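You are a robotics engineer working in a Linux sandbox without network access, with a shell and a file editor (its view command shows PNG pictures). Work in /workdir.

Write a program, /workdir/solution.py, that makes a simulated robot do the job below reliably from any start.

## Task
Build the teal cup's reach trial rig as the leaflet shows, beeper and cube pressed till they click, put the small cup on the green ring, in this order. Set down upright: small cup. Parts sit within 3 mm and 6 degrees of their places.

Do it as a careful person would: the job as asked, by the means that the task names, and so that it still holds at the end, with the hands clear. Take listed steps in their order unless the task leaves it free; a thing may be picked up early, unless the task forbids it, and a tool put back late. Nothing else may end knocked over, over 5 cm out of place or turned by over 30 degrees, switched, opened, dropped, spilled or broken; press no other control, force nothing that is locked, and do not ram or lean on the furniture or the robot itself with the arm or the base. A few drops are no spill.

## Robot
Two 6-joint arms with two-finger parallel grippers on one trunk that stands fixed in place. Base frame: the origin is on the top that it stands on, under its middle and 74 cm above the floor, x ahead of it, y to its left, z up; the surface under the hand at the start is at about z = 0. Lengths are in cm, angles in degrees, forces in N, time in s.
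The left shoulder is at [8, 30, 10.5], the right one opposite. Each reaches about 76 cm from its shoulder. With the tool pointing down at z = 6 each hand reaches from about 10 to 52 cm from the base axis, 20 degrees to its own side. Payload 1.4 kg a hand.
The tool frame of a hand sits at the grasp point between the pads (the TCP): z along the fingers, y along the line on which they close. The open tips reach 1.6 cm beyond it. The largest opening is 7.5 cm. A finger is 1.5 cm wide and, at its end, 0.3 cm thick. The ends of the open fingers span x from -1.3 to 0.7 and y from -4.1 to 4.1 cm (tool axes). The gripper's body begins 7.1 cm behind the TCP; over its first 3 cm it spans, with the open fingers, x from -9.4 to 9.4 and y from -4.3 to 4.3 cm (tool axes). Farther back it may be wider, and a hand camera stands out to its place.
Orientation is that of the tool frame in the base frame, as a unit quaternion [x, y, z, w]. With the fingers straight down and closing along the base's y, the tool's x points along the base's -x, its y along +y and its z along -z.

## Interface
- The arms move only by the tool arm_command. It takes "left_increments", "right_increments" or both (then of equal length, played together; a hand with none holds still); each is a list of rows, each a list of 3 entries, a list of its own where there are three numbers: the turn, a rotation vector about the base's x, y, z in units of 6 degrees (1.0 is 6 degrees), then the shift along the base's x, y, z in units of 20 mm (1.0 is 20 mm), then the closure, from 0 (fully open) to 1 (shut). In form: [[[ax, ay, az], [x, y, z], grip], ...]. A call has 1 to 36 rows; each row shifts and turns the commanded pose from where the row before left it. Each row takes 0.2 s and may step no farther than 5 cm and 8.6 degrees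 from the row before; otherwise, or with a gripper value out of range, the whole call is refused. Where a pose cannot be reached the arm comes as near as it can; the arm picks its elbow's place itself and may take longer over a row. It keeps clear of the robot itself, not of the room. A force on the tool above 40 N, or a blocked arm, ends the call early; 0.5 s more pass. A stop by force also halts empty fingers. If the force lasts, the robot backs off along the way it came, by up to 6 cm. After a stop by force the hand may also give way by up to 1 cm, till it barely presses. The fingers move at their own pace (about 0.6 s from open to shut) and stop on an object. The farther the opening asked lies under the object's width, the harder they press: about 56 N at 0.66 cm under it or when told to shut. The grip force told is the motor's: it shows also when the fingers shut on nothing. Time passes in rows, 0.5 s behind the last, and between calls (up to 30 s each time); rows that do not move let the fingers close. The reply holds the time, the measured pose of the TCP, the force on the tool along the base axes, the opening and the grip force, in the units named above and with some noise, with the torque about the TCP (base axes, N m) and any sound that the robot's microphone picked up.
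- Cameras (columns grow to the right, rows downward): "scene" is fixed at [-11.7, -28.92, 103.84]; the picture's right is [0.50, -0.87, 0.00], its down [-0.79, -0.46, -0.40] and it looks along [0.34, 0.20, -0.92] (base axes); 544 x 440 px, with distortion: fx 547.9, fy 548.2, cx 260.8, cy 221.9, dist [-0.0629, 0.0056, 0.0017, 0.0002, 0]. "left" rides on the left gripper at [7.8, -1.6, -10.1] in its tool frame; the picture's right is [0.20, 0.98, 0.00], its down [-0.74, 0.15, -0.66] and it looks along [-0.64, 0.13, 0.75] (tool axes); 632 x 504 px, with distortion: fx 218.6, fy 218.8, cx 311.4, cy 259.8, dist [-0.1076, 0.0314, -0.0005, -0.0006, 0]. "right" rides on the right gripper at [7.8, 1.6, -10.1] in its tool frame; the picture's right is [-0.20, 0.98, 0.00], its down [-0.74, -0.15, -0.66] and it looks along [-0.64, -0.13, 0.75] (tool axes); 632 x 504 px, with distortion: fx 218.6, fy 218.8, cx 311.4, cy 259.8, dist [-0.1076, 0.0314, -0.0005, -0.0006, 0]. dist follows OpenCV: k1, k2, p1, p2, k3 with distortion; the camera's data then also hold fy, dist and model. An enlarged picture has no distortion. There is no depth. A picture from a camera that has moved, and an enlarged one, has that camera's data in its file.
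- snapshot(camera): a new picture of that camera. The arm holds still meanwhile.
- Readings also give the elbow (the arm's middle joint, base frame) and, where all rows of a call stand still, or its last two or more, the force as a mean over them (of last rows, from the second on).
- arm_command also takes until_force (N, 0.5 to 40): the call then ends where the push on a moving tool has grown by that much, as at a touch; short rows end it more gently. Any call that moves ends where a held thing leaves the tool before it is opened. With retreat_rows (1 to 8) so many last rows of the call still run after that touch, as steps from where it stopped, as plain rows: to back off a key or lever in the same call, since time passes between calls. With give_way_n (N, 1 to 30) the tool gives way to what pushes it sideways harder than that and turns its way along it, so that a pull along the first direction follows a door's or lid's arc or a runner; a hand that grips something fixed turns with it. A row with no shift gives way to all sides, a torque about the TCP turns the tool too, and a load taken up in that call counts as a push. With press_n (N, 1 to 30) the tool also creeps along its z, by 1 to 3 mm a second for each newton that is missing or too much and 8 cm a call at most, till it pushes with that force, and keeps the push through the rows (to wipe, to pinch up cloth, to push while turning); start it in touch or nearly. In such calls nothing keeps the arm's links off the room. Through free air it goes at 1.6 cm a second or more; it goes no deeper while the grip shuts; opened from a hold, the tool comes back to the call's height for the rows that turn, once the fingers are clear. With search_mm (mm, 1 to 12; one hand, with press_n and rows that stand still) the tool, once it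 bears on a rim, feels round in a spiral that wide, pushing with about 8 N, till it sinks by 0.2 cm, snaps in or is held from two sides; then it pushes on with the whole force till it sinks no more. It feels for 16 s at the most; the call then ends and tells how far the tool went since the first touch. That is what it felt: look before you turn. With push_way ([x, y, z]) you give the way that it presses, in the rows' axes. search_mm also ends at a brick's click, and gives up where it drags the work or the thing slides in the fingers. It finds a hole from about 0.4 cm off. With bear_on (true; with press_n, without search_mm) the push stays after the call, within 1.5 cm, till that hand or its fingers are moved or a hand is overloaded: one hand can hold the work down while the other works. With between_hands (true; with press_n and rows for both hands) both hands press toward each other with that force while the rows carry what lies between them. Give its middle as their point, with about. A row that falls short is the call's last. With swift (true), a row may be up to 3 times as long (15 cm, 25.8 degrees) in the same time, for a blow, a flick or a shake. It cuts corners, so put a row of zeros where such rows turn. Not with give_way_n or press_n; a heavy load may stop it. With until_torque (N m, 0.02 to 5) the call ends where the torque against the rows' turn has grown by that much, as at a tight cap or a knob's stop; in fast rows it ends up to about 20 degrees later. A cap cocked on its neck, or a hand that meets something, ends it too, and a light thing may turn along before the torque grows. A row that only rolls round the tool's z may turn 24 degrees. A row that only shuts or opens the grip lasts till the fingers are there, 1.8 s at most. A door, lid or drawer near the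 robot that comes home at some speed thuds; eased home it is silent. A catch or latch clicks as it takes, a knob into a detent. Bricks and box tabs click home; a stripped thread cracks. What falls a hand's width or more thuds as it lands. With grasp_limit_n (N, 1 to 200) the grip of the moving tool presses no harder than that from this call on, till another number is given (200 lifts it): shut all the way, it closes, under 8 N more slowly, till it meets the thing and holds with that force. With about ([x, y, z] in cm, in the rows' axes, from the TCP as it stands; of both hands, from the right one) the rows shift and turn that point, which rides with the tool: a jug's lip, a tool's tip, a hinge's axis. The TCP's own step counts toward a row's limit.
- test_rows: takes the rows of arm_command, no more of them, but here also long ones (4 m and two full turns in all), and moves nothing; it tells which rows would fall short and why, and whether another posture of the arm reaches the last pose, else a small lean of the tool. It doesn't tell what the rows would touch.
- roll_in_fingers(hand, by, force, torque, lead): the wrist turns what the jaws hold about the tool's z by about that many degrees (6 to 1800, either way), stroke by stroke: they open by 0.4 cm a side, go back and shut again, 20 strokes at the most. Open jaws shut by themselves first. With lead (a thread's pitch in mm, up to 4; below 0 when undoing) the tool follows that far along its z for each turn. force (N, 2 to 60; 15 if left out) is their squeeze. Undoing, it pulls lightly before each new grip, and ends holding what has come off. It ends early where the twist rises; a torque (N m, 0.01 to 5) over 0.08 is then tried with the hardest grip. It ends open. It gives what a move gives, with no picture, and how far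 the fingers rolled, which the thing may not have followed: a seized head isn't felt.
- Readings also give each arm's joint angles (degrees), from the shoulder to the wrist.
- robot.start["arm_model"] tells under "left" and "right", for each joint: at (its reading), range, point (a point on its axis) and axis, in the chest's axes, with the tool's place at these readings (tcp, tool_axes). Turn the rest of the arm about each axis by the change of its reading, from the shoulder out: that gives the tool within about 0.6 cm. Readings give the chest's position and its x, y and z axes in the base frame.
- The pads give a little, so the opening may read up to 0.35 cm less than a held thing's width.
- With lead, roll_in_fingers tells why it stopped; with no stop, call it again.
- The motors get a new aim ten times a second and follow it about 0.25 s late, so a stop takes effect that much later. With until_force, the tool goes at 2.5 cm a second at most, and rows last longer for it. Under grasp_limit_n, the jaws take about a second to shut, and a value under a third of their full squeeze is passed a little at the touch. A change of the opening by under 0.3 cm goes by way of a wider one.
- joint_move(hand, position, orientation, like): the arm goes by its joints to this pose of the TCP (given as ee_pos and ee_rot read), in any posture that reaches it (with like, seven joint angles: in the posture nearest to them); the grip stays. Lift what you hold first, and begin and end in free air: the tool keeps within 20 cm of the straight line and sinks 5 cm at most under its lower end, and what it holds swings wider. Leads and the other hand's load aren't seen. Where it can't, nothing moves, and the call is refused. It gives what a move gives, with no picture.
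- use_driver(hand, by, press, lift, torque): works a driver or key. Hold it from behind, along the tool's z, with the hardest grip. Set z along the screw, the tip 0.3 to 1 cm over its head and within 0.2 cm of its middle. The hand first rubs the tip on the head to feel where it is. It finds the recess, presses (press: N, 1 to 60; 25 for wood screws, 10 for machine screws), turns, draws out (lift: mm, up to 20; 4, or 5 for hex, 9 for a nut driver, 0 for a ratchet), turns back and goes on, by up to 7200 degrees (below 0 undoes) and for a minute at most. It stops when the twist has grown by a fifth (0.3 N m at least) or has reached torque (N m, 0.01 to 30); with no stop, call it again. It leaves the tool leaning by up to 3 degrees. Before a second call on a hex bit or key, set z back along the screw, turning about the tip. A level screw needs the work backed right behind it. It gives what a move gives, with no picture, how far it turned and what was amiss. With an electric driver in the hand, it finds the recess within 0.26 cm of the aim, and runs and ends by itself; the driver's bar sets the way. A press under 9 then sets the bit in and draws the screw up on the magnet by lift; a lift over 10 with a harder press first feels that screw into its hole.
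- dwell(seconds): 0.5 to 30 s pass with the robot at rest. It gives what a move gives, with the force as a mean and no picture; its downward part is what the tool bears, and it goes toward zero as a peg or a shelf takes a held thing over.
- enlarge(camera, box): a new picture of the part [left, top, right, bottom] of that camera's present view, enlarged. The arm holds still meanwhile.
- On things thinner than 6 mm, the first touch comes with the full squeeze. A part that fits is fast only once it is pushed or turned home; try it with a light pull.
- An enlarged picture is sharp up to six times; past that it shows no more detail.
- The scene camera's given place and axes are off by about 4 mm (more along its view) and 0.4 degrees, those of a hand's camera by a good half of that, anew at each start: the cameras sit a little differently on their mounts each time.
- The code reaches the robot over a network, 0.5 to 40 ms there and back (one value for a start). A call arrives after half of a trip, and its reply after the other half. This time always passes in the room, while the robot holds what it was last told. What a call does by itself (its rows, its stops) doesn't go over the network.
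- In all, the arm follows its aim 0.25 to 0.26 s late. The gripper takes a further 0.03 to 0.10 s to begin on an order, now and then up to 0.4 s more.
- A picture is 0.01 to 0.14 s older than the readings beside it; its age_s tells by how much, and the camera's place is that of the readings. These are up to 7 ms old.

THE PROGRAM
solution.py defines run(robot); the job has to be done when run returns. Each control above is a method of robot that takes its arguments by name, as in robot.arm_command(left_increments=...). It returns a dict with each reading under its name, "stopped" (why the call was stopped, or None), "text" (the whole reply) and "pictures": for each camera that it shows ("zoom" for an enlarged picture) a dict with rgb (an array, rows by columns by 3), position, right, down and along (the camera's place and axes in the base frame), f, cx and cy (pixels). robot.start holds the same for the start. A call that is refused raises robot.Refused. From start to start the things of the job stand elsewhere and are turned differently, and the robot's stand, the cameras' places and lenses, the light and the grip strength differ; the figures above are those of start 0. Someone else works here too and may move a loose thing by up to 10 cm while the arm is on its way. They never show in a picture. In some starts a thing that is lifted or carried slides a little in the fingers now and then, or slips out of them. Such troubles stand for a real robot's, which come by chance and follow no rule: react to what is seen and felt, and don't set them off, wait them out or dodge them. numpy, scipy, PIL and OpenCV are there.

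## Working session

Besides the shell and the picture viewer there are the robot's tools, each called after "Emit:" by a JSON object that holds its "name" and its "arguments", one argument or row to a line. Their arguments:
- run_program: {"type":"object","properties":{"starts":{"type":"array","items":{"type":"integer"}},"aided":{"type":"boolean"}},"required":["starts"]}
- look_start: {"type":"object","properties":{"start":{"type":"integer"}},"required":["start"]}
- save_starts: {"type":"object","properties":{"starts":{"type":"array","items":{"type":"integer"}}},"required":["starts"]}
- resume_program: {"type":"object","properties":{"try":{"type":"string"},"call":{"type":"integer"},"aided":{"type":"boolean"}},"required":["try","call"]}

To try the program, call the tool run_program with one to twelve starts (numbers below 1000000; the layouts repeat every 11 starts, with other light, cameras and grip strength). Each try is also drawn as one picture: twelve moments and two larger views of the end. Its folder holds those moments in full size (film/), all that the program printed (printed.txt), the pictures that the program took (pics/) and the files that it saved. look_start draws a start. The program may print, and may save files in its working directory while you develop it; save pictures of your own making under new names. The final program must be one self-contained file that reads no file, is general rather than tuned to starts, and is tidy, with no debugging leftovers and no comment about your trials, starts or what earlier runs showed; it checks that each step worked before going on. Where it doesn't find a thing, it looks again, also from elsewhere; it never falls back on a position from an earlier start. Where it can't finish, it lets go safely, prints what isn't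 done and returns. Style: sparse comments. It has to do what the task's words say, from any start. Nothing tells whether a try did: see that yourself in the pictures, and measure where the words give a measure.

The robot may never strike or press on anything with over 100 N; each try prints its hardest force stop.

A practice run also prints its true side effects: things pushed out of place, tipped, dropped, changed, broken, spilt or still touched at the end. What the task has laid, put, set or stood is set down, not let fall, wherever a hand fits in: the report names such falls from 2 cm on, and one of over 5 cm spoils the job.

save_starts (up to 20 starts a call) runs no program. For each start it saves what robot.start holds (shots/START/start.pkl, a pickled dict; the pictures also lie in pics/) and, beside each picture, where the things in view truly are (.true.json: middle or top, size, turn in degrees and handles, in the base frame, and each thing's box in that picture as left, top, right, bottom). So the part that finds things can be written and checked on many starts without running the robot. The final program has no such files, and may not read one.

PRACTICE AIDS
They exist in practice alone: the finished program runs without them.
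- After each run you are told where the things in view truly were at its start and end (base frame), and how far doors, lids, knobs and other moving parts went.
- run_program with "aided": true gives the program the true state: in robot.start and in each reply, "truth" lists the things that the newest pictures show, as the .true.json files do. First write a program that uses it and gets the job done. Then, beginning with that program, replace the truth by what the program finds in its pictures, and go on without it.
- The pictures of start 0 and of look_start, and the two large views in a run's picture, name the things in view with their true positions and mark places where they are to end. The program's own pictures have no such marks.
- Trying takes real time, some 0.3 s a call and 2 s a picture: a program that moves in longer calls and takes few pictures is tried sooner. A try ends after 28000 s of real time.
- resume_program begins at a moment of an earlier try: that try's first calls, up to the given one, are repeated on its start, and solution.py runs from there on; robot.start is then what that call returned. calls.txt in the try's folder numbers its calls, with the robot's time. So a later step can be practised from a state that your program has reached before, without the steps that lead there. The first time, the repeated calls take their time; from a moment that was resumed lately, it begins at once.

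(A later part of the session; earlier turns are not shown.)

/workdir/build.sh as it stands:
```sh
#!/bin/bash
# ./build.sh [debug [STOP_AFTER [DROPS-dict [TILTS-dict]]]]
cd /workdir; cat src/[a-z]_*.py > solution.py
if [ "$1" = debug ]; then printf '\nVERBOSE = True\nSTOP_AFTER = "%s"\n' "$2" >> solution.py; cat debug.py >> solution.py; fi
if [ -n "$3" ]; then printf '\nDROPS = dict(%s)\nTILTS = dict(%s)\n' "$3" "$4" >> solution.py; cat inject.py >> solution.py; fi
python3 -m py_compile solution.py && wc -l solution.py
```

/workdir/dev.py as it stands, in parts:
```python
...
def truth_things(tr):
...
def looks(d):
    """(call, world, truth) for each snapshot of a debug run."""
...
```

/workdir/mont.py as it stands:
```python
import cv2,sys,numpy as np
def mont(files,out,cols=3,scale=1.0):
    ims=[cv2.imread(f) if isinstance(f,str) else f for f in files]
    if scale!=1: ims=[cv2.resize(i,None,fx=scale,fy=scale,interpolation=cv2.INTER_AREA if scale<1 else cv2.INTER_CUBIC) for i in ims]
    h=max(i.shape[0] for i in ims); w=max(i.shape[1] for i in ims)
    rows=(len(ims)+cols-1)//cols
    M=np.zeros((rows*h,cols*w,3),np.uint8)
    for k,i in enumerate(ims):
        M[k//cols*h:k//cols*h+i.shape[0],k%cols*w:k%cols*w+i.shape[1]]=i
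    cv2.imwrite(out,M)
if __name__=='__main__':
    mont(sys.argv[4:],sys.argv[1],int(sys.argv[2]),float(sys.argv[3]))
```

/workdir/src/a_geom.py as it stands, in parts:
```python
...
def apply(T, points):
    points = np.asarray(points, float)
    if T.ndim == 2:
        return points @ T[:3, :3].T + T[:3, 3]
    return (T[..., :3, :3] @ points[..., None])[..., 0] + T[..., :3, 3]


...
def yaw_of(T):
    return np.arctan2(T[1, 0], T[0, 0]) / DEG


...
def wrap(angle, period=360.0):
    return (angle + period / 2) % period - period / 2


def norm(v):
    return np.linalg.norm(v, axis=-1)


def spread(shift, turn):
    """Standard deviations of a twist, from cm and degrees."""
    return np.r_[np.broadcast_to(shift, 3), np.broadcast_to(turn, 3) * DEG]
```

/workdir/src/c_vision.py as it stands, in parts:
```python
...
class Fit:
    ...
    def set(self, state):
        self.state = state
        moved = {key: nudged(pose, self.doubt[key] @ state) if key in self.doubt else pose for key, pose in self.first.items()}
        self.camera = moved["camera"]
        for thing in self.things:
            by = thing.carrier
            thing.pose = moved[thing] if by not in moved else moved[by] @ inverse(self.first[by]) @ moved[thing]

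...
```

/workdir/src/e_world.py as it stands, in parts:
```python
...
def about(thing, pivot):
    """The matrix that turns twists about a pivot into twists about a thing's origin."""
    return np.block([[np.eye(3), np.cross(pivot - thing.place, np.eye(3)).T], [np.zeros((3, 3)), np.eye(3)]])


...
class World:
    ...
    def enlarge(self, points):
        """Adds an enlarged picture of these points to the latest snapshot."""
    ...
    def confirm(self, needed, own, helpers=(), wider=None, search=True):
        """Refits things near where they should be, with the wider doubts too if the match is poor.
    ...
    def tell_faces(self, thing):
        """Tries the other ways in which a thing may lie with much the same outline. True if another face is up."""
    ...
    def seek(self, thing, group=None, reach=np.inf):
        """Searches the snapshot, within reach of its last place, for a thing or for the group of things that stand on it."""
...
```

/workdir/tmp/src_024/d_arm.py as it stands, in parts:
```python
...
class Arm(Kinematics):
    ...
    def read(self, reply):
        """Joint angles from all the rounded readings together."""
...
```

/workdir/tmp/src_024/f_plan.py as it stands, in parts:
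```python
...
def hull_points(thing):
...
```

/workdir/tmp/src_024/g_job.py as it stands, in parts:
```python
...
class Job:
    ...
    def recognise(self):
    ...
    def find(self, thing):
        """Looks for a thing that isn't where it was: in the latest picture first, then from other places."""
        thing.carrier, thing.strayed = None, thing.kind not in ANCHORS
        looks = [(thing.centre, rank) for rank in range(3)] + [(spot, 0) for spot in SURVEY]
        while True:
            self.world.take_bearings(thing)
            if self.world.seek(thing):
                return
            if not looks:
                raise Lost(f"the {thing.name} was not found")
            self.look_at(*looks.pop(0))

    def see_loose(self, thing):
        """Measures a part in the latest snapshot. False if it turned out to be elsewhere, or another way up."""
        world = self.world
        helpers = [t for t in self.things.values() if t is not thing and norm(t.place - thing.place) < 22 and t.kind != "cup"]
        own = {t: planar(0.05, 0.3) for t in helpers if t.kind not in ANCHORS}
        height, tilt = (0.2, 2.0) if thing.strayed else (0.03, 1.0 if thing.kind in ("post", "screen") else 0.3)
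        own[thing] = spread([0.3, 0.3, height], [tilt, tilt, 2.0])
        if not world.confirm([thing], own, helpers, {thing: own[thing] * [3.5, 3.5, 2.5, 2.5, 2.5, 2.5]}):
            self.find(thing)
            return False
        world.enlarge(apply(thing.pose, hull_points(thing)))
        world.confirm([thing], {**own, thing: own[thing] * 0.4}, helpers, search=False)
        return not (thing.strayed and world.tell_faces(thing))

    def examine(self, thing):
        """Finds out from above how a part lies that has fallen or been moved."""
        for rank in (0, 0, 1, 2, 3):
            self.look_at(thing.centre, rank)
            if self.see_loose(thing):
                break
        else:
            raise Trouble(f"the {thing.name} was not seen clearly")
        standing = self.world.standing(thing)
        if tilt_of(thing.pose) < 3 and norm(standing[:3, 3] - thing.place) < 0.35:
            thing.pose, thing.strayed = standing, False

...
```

```bash
cd /workdir; sed -n 250,520p src/g_job.py; cat debug.py inject.py
```

```text
        if not world.confirm([thing], {thing: planar(0.15, 1.0)}, [self.things["board"]]):
            arm.straight(raised(arm.now, above))
            return False
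        arm.settle(target(), (0, 0, 0), tolerance, 4)
        return True

    def pick(self, thing):
        """Takes a part into the hand, having first set it upright if it has fallen over."""
        arm, world, part = self.arm, self.world, PARTS[thing.kind]
        for _ in range(8):
            arm.clicked, self.turn = False, None
            if world.held:
                self.put_down(self.rest, None)
            if thing.strayed:
                self.examine(thing)
            grasp, self.rest = self.choose_righting(thing) if tilt_of(thing.pose) > 25 else (self.choose_grasp(thing), None)
            if not self.close_in(thing, grasp):
                continue
            self.origin = thing.pose, thing.carrier
            height = max(part.lift, part.entry + 1.5) if norm(self.offset(thing)[:2]) < 1.2 else part.lift
            world.take(thing, grasp)
            arm.jaws(0, grasp_limit_n=part.squeeze)
            if not (self.is_held() and self.lift(thing, height)):
                self.release(self.origin[1])
            elif self.rest is None:
                return
        raise Trouble(f"the {thing.name} could not be picked up")

    def lift(self, thing, height):
        """Lifts a gripped part clear. False if it slid too far for a safe hold and was set down again."""
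        arm, floor, first, rise = self.arm, self.origin[0][2, 3], self.tip, 0.0
        for _ in range(3):
            arm.straight(raised(arm.now, height - rise), stride=1.0)
            self.see_held()
            rise = thing.place[2] - floor
            if norm(self.tip - first) > PARTS[thing.kind].slide:
                arm.straight(raised(arm.now, -rise), stride=1.0, free=False)
                self.world.carry()
                rise = thing.place[2] - floor
                if rise < 0.3:
                    return False
            elif rise > height - 0.6:
                break
        return True

    def is_held(self):
        width = PARTS[self.world.held.kind].width
        return abs(self.arm.opening - width) < min(0.45, width / 2)

    def keep_hold(self):
        if not self.is_held():
            raise Trouble(f"the {self.world.held.name} has left the fingers")

    def put_down(self, pose, carrier):
        """Sets the held part down at a pose that is not on the rig."""
        arm, world, thing = self.arm, self.world, self.world.held
        above = raised(pose, PARTS[thing.kind].lift)
        self.travel(arm.solve(above @ inverse(world.grip), self.tip)[0])
        self.see_held()
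        world.take_bearings()
        arm.settle(above @ inverse(world.grip), self.tip, 2 * self.tolerance(thing), 3)
        arm.straight(raised(pose, -0.25) @ inverse(world.grip), self.tip, stride=0.8, free=False)
        self.release(carrier)

    def release(self, carrier):
        arm, thing = self.arm, self.world.held
        self.world.leave(carrier)
        arm.jaws(min(7.5, max(arm.opening, PARTS[thing.kind].width) + 1.4))
        arm.straight(raised(arm.now, thing.top + CLEAR - arm.now[2, 3]), stride=1.0)

    # ---- putting in place

    def choose_turn(self, thing):
        """Which of the part's like turns on its seat suits the arm best."""
        part, tip = PARTS[thing.kind], self.world.grip[:3, 3]
        turns = np.array([frame(yaw=yaw) for yaw in range(0, 360, part.period)])
        poses = self.seat(thing) @ turns @ inverse(self.world.grip)
        held, self.world.held = self.world.held, None
        q, cost = self.planner.rate(poses, min(7.5, part.width + 1.4), tip, without=thing)
        cost += self.planner.rate(raised(poses, part.entry + 0.3), part.width, tip, without=thing)[1]
        self.world.held = held
        cost[1:] += TURNING * (thing.kind not in ROUND)
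        return turns[(cost + np.abs(q[:, 5] - self.arm.q[5]) / 300).argmin()]

    def offset(self, thing):
        """How far a part is from its place, in the axes of that place."""
        self.world.carry()
        return apply(inverse(self.seat(thing)), thing.place)

    def over_seat(self, height, shift=(0, 0)):
        """The tool's pose that puts the held part so high over its place."""
        return self.seat(self.world.held) @ frame((*shift, height)) @ self.turn @ inverse(self.world.grip)

    @property
    def tip(self):
        return self.world.grip[:3, 3]

    @staticmethod
    def tolerance(thing):
        if thing.kind in ROUND:
            return spread([0.045, 0.045, 0.12] if thing.kind == "beeper" else [0.07, 0.07, 0.15], [1.2, 1.2, 12])
        return spread([0.045, 0.045, 0.12], [0.7, 0.7, 0.35 if thing.kind in ("screen", "rail") else 1.0])

    def line_up(self, thing, shift):
        """Brings the held part just over its seat and measures it there."""
        arm, entry, tolerance = self.arm, PARTS[thing.kind].entry, self.tolerance(thing)
        for _ in range(8):
            if self.has_clicked(thing):
                return
            if norm(self.offset(thing)[:2]) > 1.5 or self.turn is None:
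                self.turn = self.choose_turn(thing)
                self.travel(arm.solve(self.over_seat(entry + 2.0), self.tip)[0])
                self.see_seat()
                continue
            arm.straight(self.over_seat(entry + 0.35), self.tip, stride=1.0)
            arm.settle(self.over_seat(entry + 0.3), self.tip, 2 * tolerance, 3)
            if self.see_seat() and norm(self.offset(thing)[:2]) < 0.5 and self.offset(thing)[2] > entry - 0.1:
                arm.settle(self.over_seat(entry + 0.25, shift), self.tip, tolerance)
                return
        raise Trouble(f"the {thing.name} could not be lined up")

    def insert(self, thing, shift):
        """Lowers the held part in stages and presses it home, unless it catches on something."""
        arm, part = self.arm, PARTS[thing.kind]
        first = max(part.entry - 0.7, 0)
        for height in np.linspace(first, 0, int(np.ceil(first / 2.8)) + 1):
            if self.has_clicked(thing):
                break
            if height == first:
                arm.nudge(self.over_seat(height, shift), self.tip, self.tolerance(thing) * [1, 1, 1, 2, 2, 1], free=False)
            else:
                arm.straight(self.over_seat(height), self.tip, stride=0.8, free=False)
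            for force in (4, 8):
                if self.offset(thing)[2] > height + 0.25:
                    arm.push(-force * UP, self.tip)
            if self.offset(thing)[2] > height + 0.3 and not arm.clicked:
                break
        if arm.clicked or self.offset(thing)[2] < 0.3:
            for force in (part.force / 2, part.force, 18, 26, 34):
                if force <= part.force or part.clicks and not arm.clicked:
                    arm.push(-force * UP, self.tip)
        arm.push(-1 * UP, self.tip)
        return self.has_clicked(thing) if part.clicks else self.see_seat() and self.is_home(thing)

    def set_down(self, thing):
        """Lowers a part that has no seat to guide it until it just touches, and centres it there."""
        arm = self.arm
        arm.straight(self.over_seat(0.2), self.tip, stride=0.8)
        for attempt in range(5):
            arm.settle(self.over_seat(0.15), self.tip, self.tolerance(thing))
            if not self.see_seat():
                return False
            if self.is_home(thing, 0.11 + 0.02 * attempt):
                return True
        return False

    def place(self, thing):
        arm, part = self.arm, PARTS[thing.kind]
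        self.turn = None
        for attempt in range(8):
            shift = 0.08 * (attempt > 1) * np.array([np.cos(2.4 * attempt), np.sin(2.4 * attempt)])
            self.line_up(thing, shift)
            if self.insert(thing, shift) if part.force else self.set_down(thing):
                return self.release(self.things["base"])
            self.keep_hold()
            arm.straight(raised(arm.now, max(0, part.entry + 0.5 - self.offset(thing)[2])), stride=1.0, free=False)
        raise Trouble(f"the {thing.name} did not go into its place")

    def is_home(self, thing, slack=0.3):
        if norm(self.offset(thing)[:2]) > slack or tilt_of(thing.pose) > 5:
            return False
        foot = hull_points(thing)
        return apply(inverse(self.seat(thing)) @ thing.pose, foot[foot[:, 2] == thing.low[2]])[:, 2].max() < 0.4

    def is_near(self, thing):
        offset = self.offset(thing)
        return self.turn is not None and norm(offset[:2]) < 1.2 and offset[2] < PARTS[thing.kind].entry + 3.5

    def has_clicked(self, thing):
        self.arm.clicked &= PARTS[thing.kind].clicks and self.is_near(thing)
        return self.arm.clicked

    def see_mounted(self, thing):
        """Measures a part that has been let go of in its place, from other sides too if need be."""
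        world, base = self.world, self.things["base"]
        offset = self.offset(thing)
        thing.pose = self.seat(thing) @ frame((*offset[:2] * (thing.kind == "cup"), 0)) @ self.turn
        own = {t: self.play(t) for t in self.mounted}
        world.unsettle("base", 0.1, 0.5)
        world.snapshot()
        for rank in range(3):
            if world.confirm([base, thing], own, self.mounted, {thing: 4 * own[thing]}):
                return self.is_home(thing, 0.25)
            self.look_at(thing.place, rank)
            if not world.confirm([base], {}):
                world.seek(base)
        return False

    def recover(self, thing):
        """Gets the hand into free air. A part that has left it is taken to be right below, until it is seen."""
        if self.world.held and (self.has_clicked(thing) or not self.is_held()):
            near = self.is_near(thing)
            self.release(self.things["base"] if near else None)
            if not near:
                thing.pose, thing.strayed = self.world.standing(thing), True
        else:
            self.arm.back_off(3)

    def mount(self, thing):
        for _ in range(6):
            try:
                if thing not in self.mounted:
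                    if not self.world.held or self.rest is not None:
                        self.pick(thing)
                    self.place(thing)
                clicked, seen = self.has_clicked(thing), self.see_mounted(thing)
                if clicked if PARTS[thing.kind].clicks else seen:
                    return
                thing.carrier, thing.strayed = None, thing.strayed or not seen
            except Trouble as trouble:
                print(f"{trouble}; trying again")
                self.recover(thing)
        raise Trouble(f"the {thing.name} could not be put in its place")

    # ---- the whole job

    def assign_sockets(self):
        """The post nearer to the base goes first, into the socket that lies farther from the board."""
        base, board = self.things["base"], self.things["board"]
        posts = sorted(("post 1", "post 2"), key=lambda name: norm(self.things[name].place - base.place))
        far = -np.sign(apply(inverse(base.pose), board.place)[0])
        self.sockets = {posts[0]: far, posts[1]: -far}

    def build(self):
        self.park_left_arm()
        self.survey()
        self.assign_sockets()
        self.scout(self.things["beeper"])
        for name in ("beeper", *self.sockets, "screen", "rail", "cube", "cup"):
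            self.mount(self.things[name])
            self.done.append(name)

    def withdraw(self):
        """Puts back whatever is still held, and takes the hand away from the rig."""
        if self.world.held:
            self.put_down(*self.origin)
        self.travel(self.planner.viewpoints(self.things["base"].place + 8 * UP)[0])


def run(robot):
    job = Job(robot)
    for stage in (job.build, job.withdraw):
        try:
            stage()
        except (Trouble, Lost, robot.Refused) as trouble:
            print(f"Stopped: {trouble}.")
    left = [name for name in (*KIT, "cup") if name not in job.done]
    print("Not in place: " + ", ".join(left) if left else "The rig is built and the cup is on its ring.")


# ================= DEBUG (not part of the final program)
import pickle, time, traceback, sys
np.set_printoptions(precision=2, suppress=True, linewidth=200)
LOG = []; STATE = dict(n=0, call=0, truth=None, job=None, pic=0)
def _draw(fit, k):
    v = fit.views[k]; im = v.rgb[:, :, ::-1].astype('u1').copy()
    for o in fit.found:
        if o.view is v:
            good = (o.quality > 0.3) & (np.abs(o.error()) < 1.2)
            for p, g in zip(o.pixels, good):
                cv2.circle(im, tuple(np.rint(p * 16).astype(int)), 14, (0, 255, 0) if g else (255, 0, 255), -1, cv2.LINE_AA, 4)
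    return im
SEEN = {}
def _truth(out):
    STATE['truth'] = out['truth']; job = STATE['job']; held = job and job.world.held
    names = dict(base='trial base', post='slotted post', screen='orange screen', rail='top rail', cube='marker cube', beeper='blue beeper', cup='small cup')
    for t in out['truth']:
        if 'centre' not in t: continue
        c = np.array(t['centre']); old = SEEN.setdefault(t['name'], [])
        if held and names[held.kind] == t['name']: STATE['was'] = t['name'], STATE['call']
        recent = STATE.get('was', (0, 0))[0] == t['name'] and STATE['call'] - STATE['was'][1] < 4
        if not recent and len(old) > (t['name'] == 'slotted post') and min(norm(c - o) for o in old) > 0.45: print('   !! MOVED', STATE['call'], t['name'], old[-1], '->', c, t.get('yaw'), t.get('tilt'))
        old.append(c)
class Spy:
    def __init__(s, r): s.r = r; s.start = r.start; s.Refused = r.Refused
    def __getattr__(s, name):
        f = getattr(s.r, name)
        def g(**kw):
            out = f(**kw); STATE['call'] += 1
            if out.get('truth'): _truth(out)
            if 'right_contact_force' in out: STATE['reply'] = out
            LOG.append((name, kw, {k: v for k, v in out.items() if k != 'pictures'}))
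            extra = [l for l in out.get('text', '').split('\n') if l and not l.startswith(('time', 'left', 'right', 'chest', 'taken')) and 'times; it has' not in l]
            if extra or out.get('stopped'): print('   !!', STATE['call'], name, out.get('stopped'), extra)
            return out
        return g
def _wrap(cls, name, after, before=None):
    f = getattr(cls, name)
    def g(s, *a, **k):
        pre = before(s, *a, **k) if before else None
        out = f(s, *a, **k); after(s, out, pre, *a, **k); return out
    setattr(cls, name, g)
def _rel(job):
    t = job.world.held
    if not t: return ''
    job.world.carry(); S = job.seat(t); d = apply(inverse(S), t.place)
    tw = twist_between(S, t.pose)
    return f'rel {d} tilt {t.pose[:2, 2] / DEG} yaw {wrap(yaw_of(t.pose) - yaw_of(S), PARTS[t.kind].period):.1f}' if norm(d[:2]) < 2 else ''
def _cmd(s, out, pre, aims, *a, **k):
    LOG.append(('state', s.aim.copy(), s.q.copy(), s.bias.copy(), pre))
    if VERBOSE: print(f'    [{STATE["call"]}] {sys._getframe(3).f_code.co_name if sys._getframe(2).f_code.co_name=="follow" else sys._getframe(2).f_code.co_name} at {s.now[:3,3]} lead {s.aim - s.q} F {np.array(STATE['reply']['right_contact_force'])} w {s.opening} {_rel(STATE["job"])}')
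_wrap(Arm, 'command', _cmd, lambda s, *a, **k: (s.aim.copy(), s.q.copy()))
def _refine(s, out, pre, *a, **k):
    if STATE.get('quiet'): return
    STATE['n'] += 1
    txt = ' '.join(f'{s.things[k].name}:{s.support(s.things[k])[0]:.2f}/{s.support(s.things[k])[1]:.0f}' for k in s.used)
    tw = twist_between(s.first['camera'], s.camera)
    print(f'  fit{STATE["n"]} [{STATE["call"]}] v{len(s.views)} {txt} dcam {tw[:3]} {tw[3:] / DEG}')
    cv2.imwrite(f'fit{STATE["n"]:03d}.jpg', _draw(s, len(s.views) - 1))
_wrap(Fit, 'refine', _refine)
def _accept(s, out, pre, fit):
    if s.held and norm(twist_between(pre, s.grip) / spread(0.45, 4)) > 1: print('   !! SLID', s.held.name, twist_between(pre, s.grip) / spread(1, 1))
    if s.held: print('     grip', s.grip[:3, 3], 'd', twist_between(pre, s.grip) / spread(1, 1), _rel(STATE['job']))
_wrap(World, 'accept', _accept, lambda s, fit: s.grip)
def _snap(s, out, pre):
    a = s.arm; LOG.append(('world', STATE['call'], dict(q=a.q.copy(), error=a.error.copy(), cov=s.covariance.copy(), eye=s.eye, opening=a.opening, grip=s.grip, held=s.held and s.held.name,
        things={n: (t.pose, getattr(t.carrier, 'name', t.carrier)) for n, t in s.things.items()})))
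_wrap(World, 'snapshot', _snap)
def _say(tag):
    def f(s, *a, **k): print(f'== {tag} {a[0].name if a else ""} call {STATE["call"]} t={STATE["reply"]["time"]} cpu={time.process_time():.0f}')
    return f
def _placed(s, out, pre, t):
    S = s.seat(t); print('   placed', t.name, apply(inverse(S), t.place), t.pose[:2, 2] / DEG, 'err', s.arm.error[:10])
    if t.name.split()[0] == STOP_AFTER and (t.kind != 'post' or all(s.things[n].carrier is s.things['base'] for n in s.sockets)): raise SystemExit
_wrap(Job, 'pick', lambda *a, **k: None, _say('pick')); _wrap(Job, 'place', lambda *a, **k: None, _say('place')); _wrap(Job, 'mount', _placed)
_wrap(Job, 'insert', lambda s, out, pre, *a: print('   inserted', out))
_wrap(Job, 'set_down', lambda s, out, pre, *a: print('   inserted', out))
_wrap(Job, 'recover', lambda *a, **k: None, lambda s, t: print('   !! recover', t.name, STATE['call']))
_wrap(Job, 'look_at', lambda *a, **k: None, lambda s, *a: print('   !! look_at', STATE['call']) if s.sockets else None)
def _slide(s, out, pre):
    STATE['quiet'] = False; d = norm(s.grip[:3, 3] - pre[:3, 3])
    if d > 0.1: print('   !! SCAN', STATE['call'], s.held.name, round(d, 1))
_wrap(World, 'follow_slide', _slide, lambda s: (STATE.update(quiet=True), s.grip)[1])
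_wrap(Job, 'find', lambda *a, **k: None, lambda s, t: print('   !! find', t.name))
def _surveyed(s, *a, **k): print({n: (t.place.round(1).tolist(), round(yaw_of(t.pose))) for n, t in s.things.items()})
_wrap(Job, 'survey', _surveyed)
_wrap(Job, 'choose_grasp', lambda s, out, pre, t: print('   grasp yaw', round(np.arctan2(-(t.pose @ out)[0, 1], (t.pose @ out)[1, 1]) / DEG), 'lean', round(-np.arcsin(out[2, 0]) / DEG)))
_wrap(Job, '__init__', lambda s, *a, **k: STATE.update(job=s))
_run = run
def run(robot):
    out = sys.stdout; sys.stdout = open('debug.txt', 'w'); end = 'OK'
    try: _run(Spy(robot))
    except SystemExit: pass
    except Exception as e: traceback.print_exc(file=sys.stdout); end = repr(e)
    finally:
        pickle.dump((LOG, {k: v for k, v in robot.start.items() if k != 'pictures'}), open('log.pkl', 'wb'))
        sys.stdout.close(); sys.stdout = out; print(end, ''.join(l[:120] for l in open('debug.txt') if ('!!' in l or 'trying again' in l or l.startswith(('Stopped', 'Not in'))) and 'heard: snap' not in l)[:700])

# ================= FAULT INJECTION (practice only)
_rng = np.random.default_rng(); _count = {}
def _drop(s, thing):
    arm, world = s.arm, s.world
    a, b = thing.place.copy(), s.things['base'].place
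    for _ in range(600):
        p = a + _rng.uniform(0.2, 1.2) * (b - a) + _rng.normal(size=3) * 3
        p[2] = world.ground(p) + _rng.uniform(1.5, 3.5) + 1.0
        T = arm.now @ frame(s.tip); yaw = np.arctan2(-T[0, 1], T[1, 1]) / DEG + _rng.normal() * 20
        tilt = _rng.uniform(*TILTS.get(thing.kind, (10, 30) if thing.kind == 'post' else (45, 85)))
        pose = frame(p, yaw) @ tool_frame((0, 0, 0), 0, -np.arcsin(inverse(world.grip)[2, 0]) / DEG + tilt * _rng.choice([1, -1])) @ frame(-apply(world.grip, thing.middle))
        pose = raised(pose, thing.middle[2] * np.cos(tilt * DEG))
        q, cost = s.planner.rate(pose[None], 7.5)
        if cost[0] < 0.6 and pose[2, 2] < -0.35: break
    else: raise Trouble('no drop pose')
    s.travel(q[0]); print('   !! DROP', thing.name, STATE['call'], p.round(1), round(tilt))
    arm.jaws(7.5); arm.straight(raised(arm.now, 5)); arm.jaws(0); s.turn = None
_place = Job.place
def place(s, thing):
    k = _count[thing.kind] = _count.get(thing.kind, 0) + 1
    if k <= DROPS.get(thing.kind, 0):
        _drop(s, thing); s.keep_hold()
    _place(s, thing)
Job.place = place
def scatter(s):
    s.park_left_arm(); s.survey(); s.assign_sockets(); s.scout(s.things['beeper'])
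    s.things['rail'].pose0 = None; _seat = s.seat; s.seat = lambda t: s.things['base'].pose @ frame((0, 0, 6)) if t.kind == 'cube' else _seat(t)
    for name in ('beeper', 'cube', *s.sockets, 'cup'):
        t = s.things[name]
        try:
            s.pick(t); _drop(s, t); s.recover(t); s.arm.jaws(6)
            for rank in (0, 1): s.look_at(t.centre, rank); s.world.take_bearings(t); print('   !! DATA', STATE['call'], name)
            u = _true(t)
            if u:
                t.pose = frame((*u[0][:2], 0)); s.look_at(np.array(u[0]), 0); s.world.take_bearings(t); print('   !! DATA', STATE['call'], name)
                s.world.enlarge(np.array(u[0]) + 1.0 * t.radius * np.vstack([np.eye(3), -np.eye(3)]))
                if s.world.seek(t): print('   !! SEEK', t.centre.round(1), round(tilt_of(t.pose)), 'true', u)
                else: print('   !! NOSEEK true', u)
        except (Trouble, Lost) as e: 
            print('   !! FAIL', e); s.recover(t)
            if s.world.held: s.put_down(*s.origin)
if DROPS.get('scatter'): Job.build = scatter
def _true(t):
    names = dict(post='slotted post', screen='orange screen', rail='top rail', cube='marker cube', beeper='blue beeper', cup='small cup')
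    c = [u for u in STATE['truth'] or [] if u['name'] == names[t.kind]]
    if not c: return None
    u = min(c, key=lambda u: norm(np.array(u['centre']) - t.centre)); return u['centre'], u.get('yaw'), u.get('tilt')
_wrap(Job, 'examine', lambda s, out, pre, t: print('   !! EXAM', STATE['call'], t.name, t.centre.round(1), round(tilt_of(t.pose)), t.strayed, 'true', _true(t)))
_wrap(Job, 'choose_righting', lambda s, out, pre, t: print('   !! RIGHT', round(-np.arcsin((t.pose @ out[0])[2, 0]) / DEG), '>', round(-np.arcsin((out[1] @ out[0])[2, 0]) / DEG), 'at', out[1][:3, 3].round(), 'tilt', round(tilt_of(out[1]))))
```

```bash
cd /workdir; ls runs | wc -l; ls runs/020_start115; grep -l "MOVED" runs/01[2-9]*/debug.txt runs/020*/debug.txt 2>/dev/null | while read f; do echo "$f: $(grep MOVED $f | head -3 | cut -c1-130)"; done; cat stat.py sec.sh; sed -n 1,80p dev.py
```

```text
85
calls.txt
debug.txt
film
film.png
fit001.jpg
fit002.jpg
fit003.jpg
fit004.jpg
fit005.jpg
fit006.jpg
fit007.jpg
fit008.jpg
fit009.jpg
fit010.jpg
fit011.jpg
fit012.jpg
fit013.jpg
fit014.jpg
fit015.jpg
fit016.jpg
fit017.jpg
fit018.jpg
fit019.jpg
fit020.jpg
fit021.jpg
fit022.jpg
fit023.jpg
fit024.jpg
fit025.jpg
fit026.jpg
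fit027.jpg
fit028.jpg
fit029.jpg
fit030.jpg
fit031.jpg
fit032.jpg
fit033.jpg
fit034.jpg
fit035.jpg
fit036.jpg
fit037.jpg
fit038.jpg
fit039.jpg
fit040.jpg
fit041.jpg
fit042.jpg
fit043.jpg
fit044.jpg
fit045.jpg
fit046.jpg
fit047.jpg
fit048.jpg
fit049.jpg
fit050.jpg
fit051.jpg
fit052.jpg
fit053.jpg
fit054.jpg
fit055.jpg
fit056.jpg
fit057.jpg
fit058.jpg
fit059.jpg
fit060.jpg
fit061.jpg
fit062.jpg
fit063.jpg
fit064.jpg
fit065.jpg
fit066.jpg
fit067.jpg
fit068.jpg
fit069.jpg
fit070.jpg
fit071.jpg
fit072.jpg
fit073.jpg
fit074.jpg
fit075.jpg
fit076.jpg
fit077.jpg
fit078.jpg
fit079.jpg
fit080.jpg
fit081.jpg
fit082.jpg
fit083.jpg
fit084.jpg
fit085.jpg
fit086.jpg
fit087.jpg
fit088.jpg
fit089.jpg
fit090.jpg
fit091.jpg
fit092.jpg
fit093.jpg
fit094.jpg
fit095.jpg
fit096.jpg
fit097.jpg
fit098.jpg
fit099.jpg
fit100.jpg
fit101.jpg
fit102.jpg
fit103.jpg
fit104.jpg
log.pkl
pics
printed.txt
solution.py
runs/014_start31/debug.txt:    !! MOVED 430 marker cube [ 32.2 -38.7  15.3] -> [ 32.8 -38.7  15.3] 96.0 25
   !! MOVED 436 top rail [ 31.9 -38.8  13.3] -> [ 38.2 -39.3   3.9] -39.0 180
   !! MOVED 436 marker cube [ 32.8 -38.7  15.2] -> [ 38.2 -39.3   1.8] 141.0 180
runs/014_start41/debug.txt:    !! MOVED 170 top rail [ 28.8 -36.2  12.9] -> [ 29.3 -36.4  15.5] -91.0 6
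   !! MOVED 186 top rail [ 29.  -36.3  13.9] -> [ 30.  -36.5  15.9] -91.0 6
   !! MOVED 187 top rail [ 30.  -36.5  15.9] -> [ 28.8 -34.8  12.9] -1.0 12
runs/017_start31/debug.txt:    !! MOVED 4 blue beeper [ 17.4 -19.6   2. ] -> [ 20.2 -18.4   2. ] -90.0 0
   !! MOVED 9 orange screen [24.  -9.6  4.6] -> [23.9 -9.1  4.6] -91.0 1
runs/018_start108/debug.txt:    !! MOVED 193 marker cube [ 17.5 -13.1   2.6] -> [24.3 -9.2  2.6] -84.0 0
runs/018_start109/debug.txt:    !! MOVED 41 marker cube [27.5  7.6  2.6] -> [27.5  7.   2.6] -87.0 0
runs/018_start112/debug.txt:    !! MOVED 4 orange screen [35.3  8.6  4.6] -> [35.4  9.7  4.6] -95.0 0
runs/020_start118/debug.txt:    !! MOVED 152 marker cube [19.9 -6.5  2.6] -> [ 16.2 -10.9   2.6] -107.0 0
import sys,re,glob
for d in sorted(sum((glob.glob('/workdir/runs/'+a+'*') for a in sys.argv[1:]),[])):
    f=d+'/debug.txt'
    try: T=open(f).read()
    except: T=open(d+'/printed.txt').read()
    out=[]
    for sec in T.split('== ')[1:]:
        if sec.startswith('place'):
            name=sec.split(' call')[0][6:]; m=re.search(r'placed [a-z]+ ?\d? ?\[([^\]]*)\]',sec)
            z=float(m.group(1).split()[2]) if m else float('nan')
            out.append(f"{name[:4]}:v{len(re.findall(r'fit.* v2',sec))}n{sec.count('] nudge')}i{sec.count('inserted')}{'s' if 'snap' in sec else ''}/{z:.2f}")
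    print(d.split('/')[-1],' '.join(out))
#!/bin/bash
# sec.sh run from to
sed -n "/== $2/,/== $3/p" /workdir/runs/$1/debug.txt | grep -v '^     grip.*XX' | sed 's/ lead \[[^]]*\]//; s/ dcam.*//; s/ [a-z]*\( [12]\)\?:[0-9.]*\/[0-9]\b//g; s/ err .*//; s/  */ /g; s/\[ /[/g; s/ at \[[^]]*\]//; s/grip \[[^]]*\] d \[[^]]*\]/ ->/; s/beeper:[^ ]* //; s/ w [0-9.]* / /' | cut -c1-130
import glob,json,pickle,os,time,sys
for f in sorted(glob.glob('/workdir/src/[a-z]_*.py')): exec(compile(open(f).read(),f,'exec'))
from mont import mont
np.set_printoptions(precision=2,suppress=True,linewidth=170)
def loadpic(f):
    f=f[:-4] if f.endswith('.png') else f
    P=json.load(open(f+'.json')); P['rgb']=cv2.imread(f+'.png')[:,:,::-1].copy(); return P
NAMES={'trial base':'base','slotted post':'post','orange screen':'screen','top rail':'rail','marker cube':'cube','blue beeper':'beeper','small cup':'cup'}
def truth_things(tr):
    out={}
    for t in tr:
        if t['name'] in NAMES:
            n=NAMES[t['name']]
            if n=='post': n='post 2' if 'post 1' in out else 'post 1'
            out[n]=Thing(n,frame([*t['centre'][:2],t['foot_top_z'][0]],t['yaw']))
    if all(k in out for k in KIT):
        A=np.array([KIT[k] for k in KIT]); B=np.array([out[k].place[:2] for k in KIT]); a=A-A.mean(0); b=B-B.mean(0)
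        yaw=np.arctan2((a[:,0]*b[:,1]-a[:,1]*b[:,0]).sum(),(a*b).sum())/DEG
        T=frame((0,0,0),yaw); T[:2,3]=B.mean(0)-T[:2,:2]@A.mean(0); out['board']=Thing('board',T)
    return out
def draw(fit,k=0,s=1,outs=None):
    v=fit.views[k]; im=cv2.resize(v.rgb[:,:,::-1].astype('u1'),None,fx=s,fy=s,interpolation=cv2.INTER_CUBIC)
    for o in (fit.found if outs is None else outs):
        if o.view is v:
            good=(o.quality>0.3)&(np.abs(o.error())<1.2) if hasattr(o,'quality') else np.ones(len(o.pixels),bool)
            for p,g in zip(o.pixels,good):
                cv2.circle(im,tuple(np.rint(((p+.5)*s-.5)*16).astype(int)),16 if s==1 else 22,(0,255,0) if g else (255,0,255),-1,cv2.LINE_AA,4)
    return im
def meas(r,h='right'):
    T=np.eye(4); T[:3,3]=r[h+'_ee_pos']; T[:3,:3]=Rotation.from_quat(r[h+'_ee_rot']).as_matrix(); return T
def shots_of(d):
    log=pickle.load(open(d+'/log.pkl','rb')); files=sorted(f for f in glob.glob(d+'/pics/*.png') if '/000_' not in f)
    out=[]; k=0
    for tag,cmd,r,p in log[1:]:
        if tag=='go': last=r
        if tag in('snap','zoom'):
            P=loadpic(files[k]); k+=1
            if tag=='snap': out.append(dict(r=last,cmd=cmd,views=[View(P)],truth=r.get('truth')))
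            else: out[-1]['views'].append(View(P))
    return log[0][2],out

class FakeRobot:
    def __init__(s,start): s.start=start
def looks(d):
    """(call, world, truth) for each snapshot of a debug run."""
    LOG,st=pickle.load(open(d+'/log.pkl','rb')); st['pictures']={'right':loadpic(d+'/pics/000_right')}; truth=None
    files=sorted(f for f in glob.glob(d+'/pics/*.png') if '/000_' not in f)
    shots=[e for e in LOG if e[0] in('snapshot','enlarge')]
    if len(files)!=len(shots): print('pictures',len(files),'calls',len(shots))
    k=-1
    for e in LOG:
        if e[0] in('snapshot','enlarge'): k+=1
        if e[0]=='snapshot': truth=e[2].get('truth')
        if e[0]=='world':
            c,s=e[1],e[2]
            def make(c=c,s=s,k=k):
                r=FakeRobot(st); a=Arm(r); a.q=s['q']; a.error=s['error'].copy(); a.opening=s['opening']; w=World(r,a); w.covariance=s['cov'].copy(); w.eye=s['eye']
                w.things={n:Thing(n,p) for n,(p,_) in s['things'].items()}
                for n,(_,by) in s['things'].items(): w.things[n].carrier=w.things.get(by,by)
                w.held=w.things.get(s['held']); w.grip=s['grip']; w.views=[View(loadpic(files[k]))]
                w.zooms=[View(loadpic(files[k+1]))] if k+1<len(files) and 'zoom' in files[k+1] else []
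                return w
            yield c,s,make,truth
```

```bash
cd /workdir; python3 - <<'EOF'
import re
p='src/g_job.py'; s=open(p).read()
s=s.replace("""            if self.world.seek(thing):
                return
            if not looks:""","""            if self.world.seek(thing, reach=13) or self.world.seek(thing):
                return
            if not looks:""")
old=s[s.index("        height, tilt = (0.2, 2.0) if thing.strayed"):s.index("    def examine(")]
new='''        height, tilt = (0.2, 2.0) if thing.strayed else (0.03, 1.0 if thing.kind in ("post", "screen") else 0.3)
        pivot = thing.centre if thing.strayed else thing.place
        own[thing] = about(thing, pivot) * spread([0.3, 0.3, height], [tilt, tilt, 2.0])
        if world.confirm([thing], own, helpers, {thing: own[thing] * [3.5, 3.5, 2.5, 2.5, 2.5, 2.5]}):
            world.enlarge(apply(thing.pose, hull_points(thing)))
            if thing.strayed and world.tell_faces(thing):
                return False
            if world.confirm([thing], {**own, thing: own[thing] * 0.4}, helpers, search=False) or not thing.strayed:
                return True
        self.find(thing)
        return False

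'''
s=s.replace(old,new)
open(p,'w').write(s)
EOF
cat t40.py | head -60; cat t39.py | head -40
```

```text
# benchmark seek on fallen parts: t40.py KIND...
from fallen import *
from multiprocessing import Pool
C=[c for c in cases() if c[2].split()[0] in sys.argv[1:]]
def one(i):
    d,c,name,s,make,truth=C[i]
    w=make(); w.held=None; t=w.things[name]; t.carrier=None; t.strayed=True
    U=[u for u in truth if NAMES.get(u['name'])==t.kind and (t.kind!='post' or u['tilt']>20)]
    if not U: return None
    for o in list(w.things.values()):
        if o is not t and o.carrier is None and o.kind not in ANCHORS and o.kind!='cup' and not any(NAMES.get(u['name'])==o.kind and norm(o.centre-u['centre'])<2.5 for u in truth): del w.things[o.name]
    U=[u for u in U if not any(o is not t and o.kind==t.kind and norm(o.centre-u['centre'])<2.5 for o in w.things.values())] or U
    t.pose=frame(np.array(U[0]['centre'])*[1,1,0]+np.random.default_rng(i).uniform(-6,6,3)*[1,1,0])
    w.take_bearings(t); t0=time.time(); ok=w.seek(t,reach=13); dt=time.time()-t0
    if ok and w.zooms:
        own={t:about(t,t.centre)*spread([.3,.3,.2],2)}; ok=w.confirm([t],own,[],{t:own[t]*3}); w.views.append(w.zooms[0]); w.confirm([t],{t:own[t]*.6},search=False); w.tell_faces(t); name+=' Z'
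    u=min(U,key=lambda u:norm(t.centre-u['centre'])); err=norm(t.centre-u['centre'])
    if not ok: t.pose=frame(np.array(u['centre'])-t.middle)
    fit=w.fit([t],{t:spread(.02,.1)}).refine((2,)); m=w.margin(fit,t)
    tl=tilt_of(t.pose); dtl=abs(tl-u['tilt'])
    if t.kind=='post': dtl=abs(abs(tl-90)-abs(u['tilt']-90))
    res='MISS' if not ok else 'WRONG' if err>2.6 else 'TILT' if dtl>8 else 'ok'
    im=draw(fit,0,2) if ok else cv2.resize(w.views[0].rgb[:,:,::-1].astype('u1'),None,fx=2,fy=2); px=w.views[0].project(apply(inverse(w.camera),t.centre))*2; h=125; x,y=np.clip(px,h,np.array(im.shape[1::-1])-h).astype(int); im=im[y-h:y+h,x-h:x+h].copy()
    cv2.putText(im,f'{d[6:8]}.{d[14:]} {c} {res} {m:.2f}',(3,14),0,.5,(0,0,255),2)
    return res,f"{d[5:]} {c} {name} {res} m={m:.2f} err {err:.1f} dz {t.centre[2]-u['centre'][2]:.1f} tilt {tl:.0f}/{u['tilt']} {dt:.0f}s",im,m,dt
if __name__=='__main__':
    R=[r for r in Pool(2).map(one,range(len(C))) if r]
    for r in R:
        if r[0]!='ok' or ' Z ' in r[1]: print(r[1])
    print({k:sum(r[0]==k for r in R) for k in ('ok','TILT','WRONG','MISS')},'margins ok',np.sort([r[3] for r in R if r[0]=='ok']),'time',np.mean([r[4] for r in R]))
    mont([r[2] for r in R],'tmp/m.png',7)
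# replay seek for a strayed part: t39.py RUN CALL NAME
from dev import *
d,call,name='runs/'+sys.argv[1],int(sys.argv[2]),sys.argv[3]
for c,s,make,truth in looks(d):
    if c==call:
        w=make(); t=w.things[name]; t.carrier=None; t.strayed=True
        print([(u['centre'],u.get('yaw'),u.get('tilt')) for u in truth if NAMES.get(u['name'])==t.kind])
        w.take_bearings(t); t0=time.time(); ims=[]
        for pose in list(w.guesses(t,[t],RESTS.get(t.kind,[0]))):
            t.pose=pose; p0=t.centre.copy(); own={t: spread([0.8, 0.8, 0.4], [3, 3, 6])}
            fit=w.fit([t],own).search().refine(); print(p0,round(tilt_of(pose)),round(yaw_of(pose)),'->',t.centre,round(tilt_of(t.pose)),np.array(fit.support(t)),round(w.margin(fit,t),2))
            im=draw(fit,0,3); px=w.views[0].project(apply(inverse(fit.camera),t.centre))*3; x,y=np.clip(px,150,np.array(im.shape[1::-1])-150).astype(int); ims.append(im[y-150:y+150,x-150:x+150])
            fit.undo()
        print(time.time()-t0); mont(ims,'tmp/m.png',4)
```

```bash
cd /workdir; cat > t42.py <<'EOF'
# replay the survey's recognise on logged snapshots
from dev import *
from multiprocessing import Pool
def one(d):
    out=[]
    L=list(looks(d))
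    for i,(c,s,make,truth) in enumerate(L):
        if all(n in s['things'] for n in ('base','board','cup')): break
        w=make(); w.eye=L[i+1][1]['eye']; j=Job.__new__(Job); j.world=w; j.things=w.things; t0=time.time(); before=set(w.things); j.recognise()
        T=truth_things(truth or []); old=set(L[i+1][1]['things'])-before
        new=set(w.things)-before
        txt=[]
        for n in ('base','board','cup'):
            if n in new or n in old:
                ref=L[-1][1]['things'][n][0] if n!='cup' else L[i+1][1]['things'].get(n,(None,))[0]
                if n in T: ref=T[n].pose
                txt.append(f"{n}:{'new' if n in new else '-'}/{'old' if n in old else '-'}"+(f" {norm(w.things[n].place-ref[:3,3]):.1f} {wrap(yaw_of(w.things[n].pose)-yaw_of(ref)):.0f}" if n in new and ref is not None else ''))
        out.append(f"{d[5:]} {c} {' '.join(txt)} {time.time()-t0:.0f}s")
    return out
if __name__=='__main__':
    D=sorted(sum((glob.glob('runs/'+a+'*') for a in sys.argv[1:]),[]))
    for o in Pool(2).imap(one,D): print('\n'.join(o))
EOF
OMP_NUM_THREADS=1 timeout 560 python3 t42.py 018 019 020
```

```text
018_start101 3 base:new/old 1.2 -4 board:new/old 3.3 -4 cup:new/old 0.5 -42 12s
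018_start102 3 base:new/old 1.2 3 board:new/old 0.5 3 cup:new/old 2.3 -104 12s
018_start103 3 base:new/old 0.6 -2 cup:new/old 0.1 -14 14s
018_start103 5 board:new/old 0.4 -1 4s
018_start104 3 base:new/old 0.6 -3 board:new/old 1.2 -3 cup:new/old 1.8 -50 11s
018_start105 3 base:new/old 0.6 2 cup:new/old 1.0 -96 13s
018_start105 5 board:new/old 1.1 2 5s
018_start106 3 base:new/old 1.0 1 board:new/old 0.9 2 cup:new/old 1.5 -88 12s
018_start107 3 base:new/old 0.2 -1 board:new/old 0.7 -1 cup:new/old 0.6 -109 11s
018_start108 3 base:new/old 0.6 -1 board:new/old 0.5 -0 cup:new/old 0.7 65 11s
018_start109 3 base:new/old 1.1 -2 board:new/old 2.3 -2 cup:new/old 0.2 -104 14s
018_start110 3 base:new/old 0.9 2 cup:new/old 1.4 -35 14s
018_start110 5 board:new/old 0.9 -2 5s
018_start111 3 base:new/old 0.2 0 board:new/old 0.3 0 cup:new/old 0.2 -117 12s
018_start112 3 base:new/old 1.2 -3 board:new/old 2.8 -3 cup:new/old 0.2 -45 11s
019_start103 3 base:new/old 0.6 -2 cup:new/old 0.1 -21 14s
019_start103 5 board:new/old 1.1 -2 5s
019_start109 3 base:new/old 1.3 -2 board:new/old 2.5 -2 cup:new/old 0.5 -106 13s
019_start112 3 base:new/old 1.1 -3 board:new/old 2.6 -3 cup:new/old 0.2 -39 12s
019_start113 3 base:new/old 1.1 3 board:new/old 1.0 4 cup:new/old 2.6 -100 12s
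019_start114 3 base:new/old 0.7 -2 cup:new/old 0.3 113 14s
019_start114 5 board:new/old 0.5 -1 5s
019_start115 3 base:new/old 0.9 -4 board:new/old 1.8 -4 cup:new/old 2.4 -113 12s
019_start116 3 base:new/old 0.8 -4 cup:new/old 1.2 -99 14s
019_start116 5 board:new/old 0.8 2 5s
019_start117 3 base:new/old 1.0 1 board:new/old 0.7 2 cup:new/old 1.6 -91 12s
019_start118 3 base:new/old 0.4 -1 board:new/old 0.8 -1 cup:new/old 0.6 -100 12s
019_start119 3 base:new/old 0.6 -1 board:new/old 0.6 -0 cup:new/old 0.5 -65 13s
019_start120 3 base:new/old 1.3 -5 board:new/old 3.7 -5 cup:new/old 1.0 -106 13s
019_start41 3 base:new/old 0.3 -1 board:new/old 0.9 -2 cup:new/old 0.8 -98 12s
020_start115 3 base:new/old 0.7 -4 board:new/old 1.4 -3 cup:new/old 1.9 -111 13s
020_start118 3 base:new/old 0.3 -1 board:new/old 0.9 -1 cup:new/old 0.6 -106 14s
020_start121 3 base:new/old 0.8 1 cup:new/old 1.1 -117 15s
020_start121 5 board:new/old 0.3 0 5s
020_start122 3 base:new/old 0.2 1 board:new/old 0.6 1 cup:new/old 0.4 -117 12s
```

```bash
cd /workdir; cp -r src tmp/src_025; ./build.sh debug post "post=1"
```

```text
1914 solution.py
```

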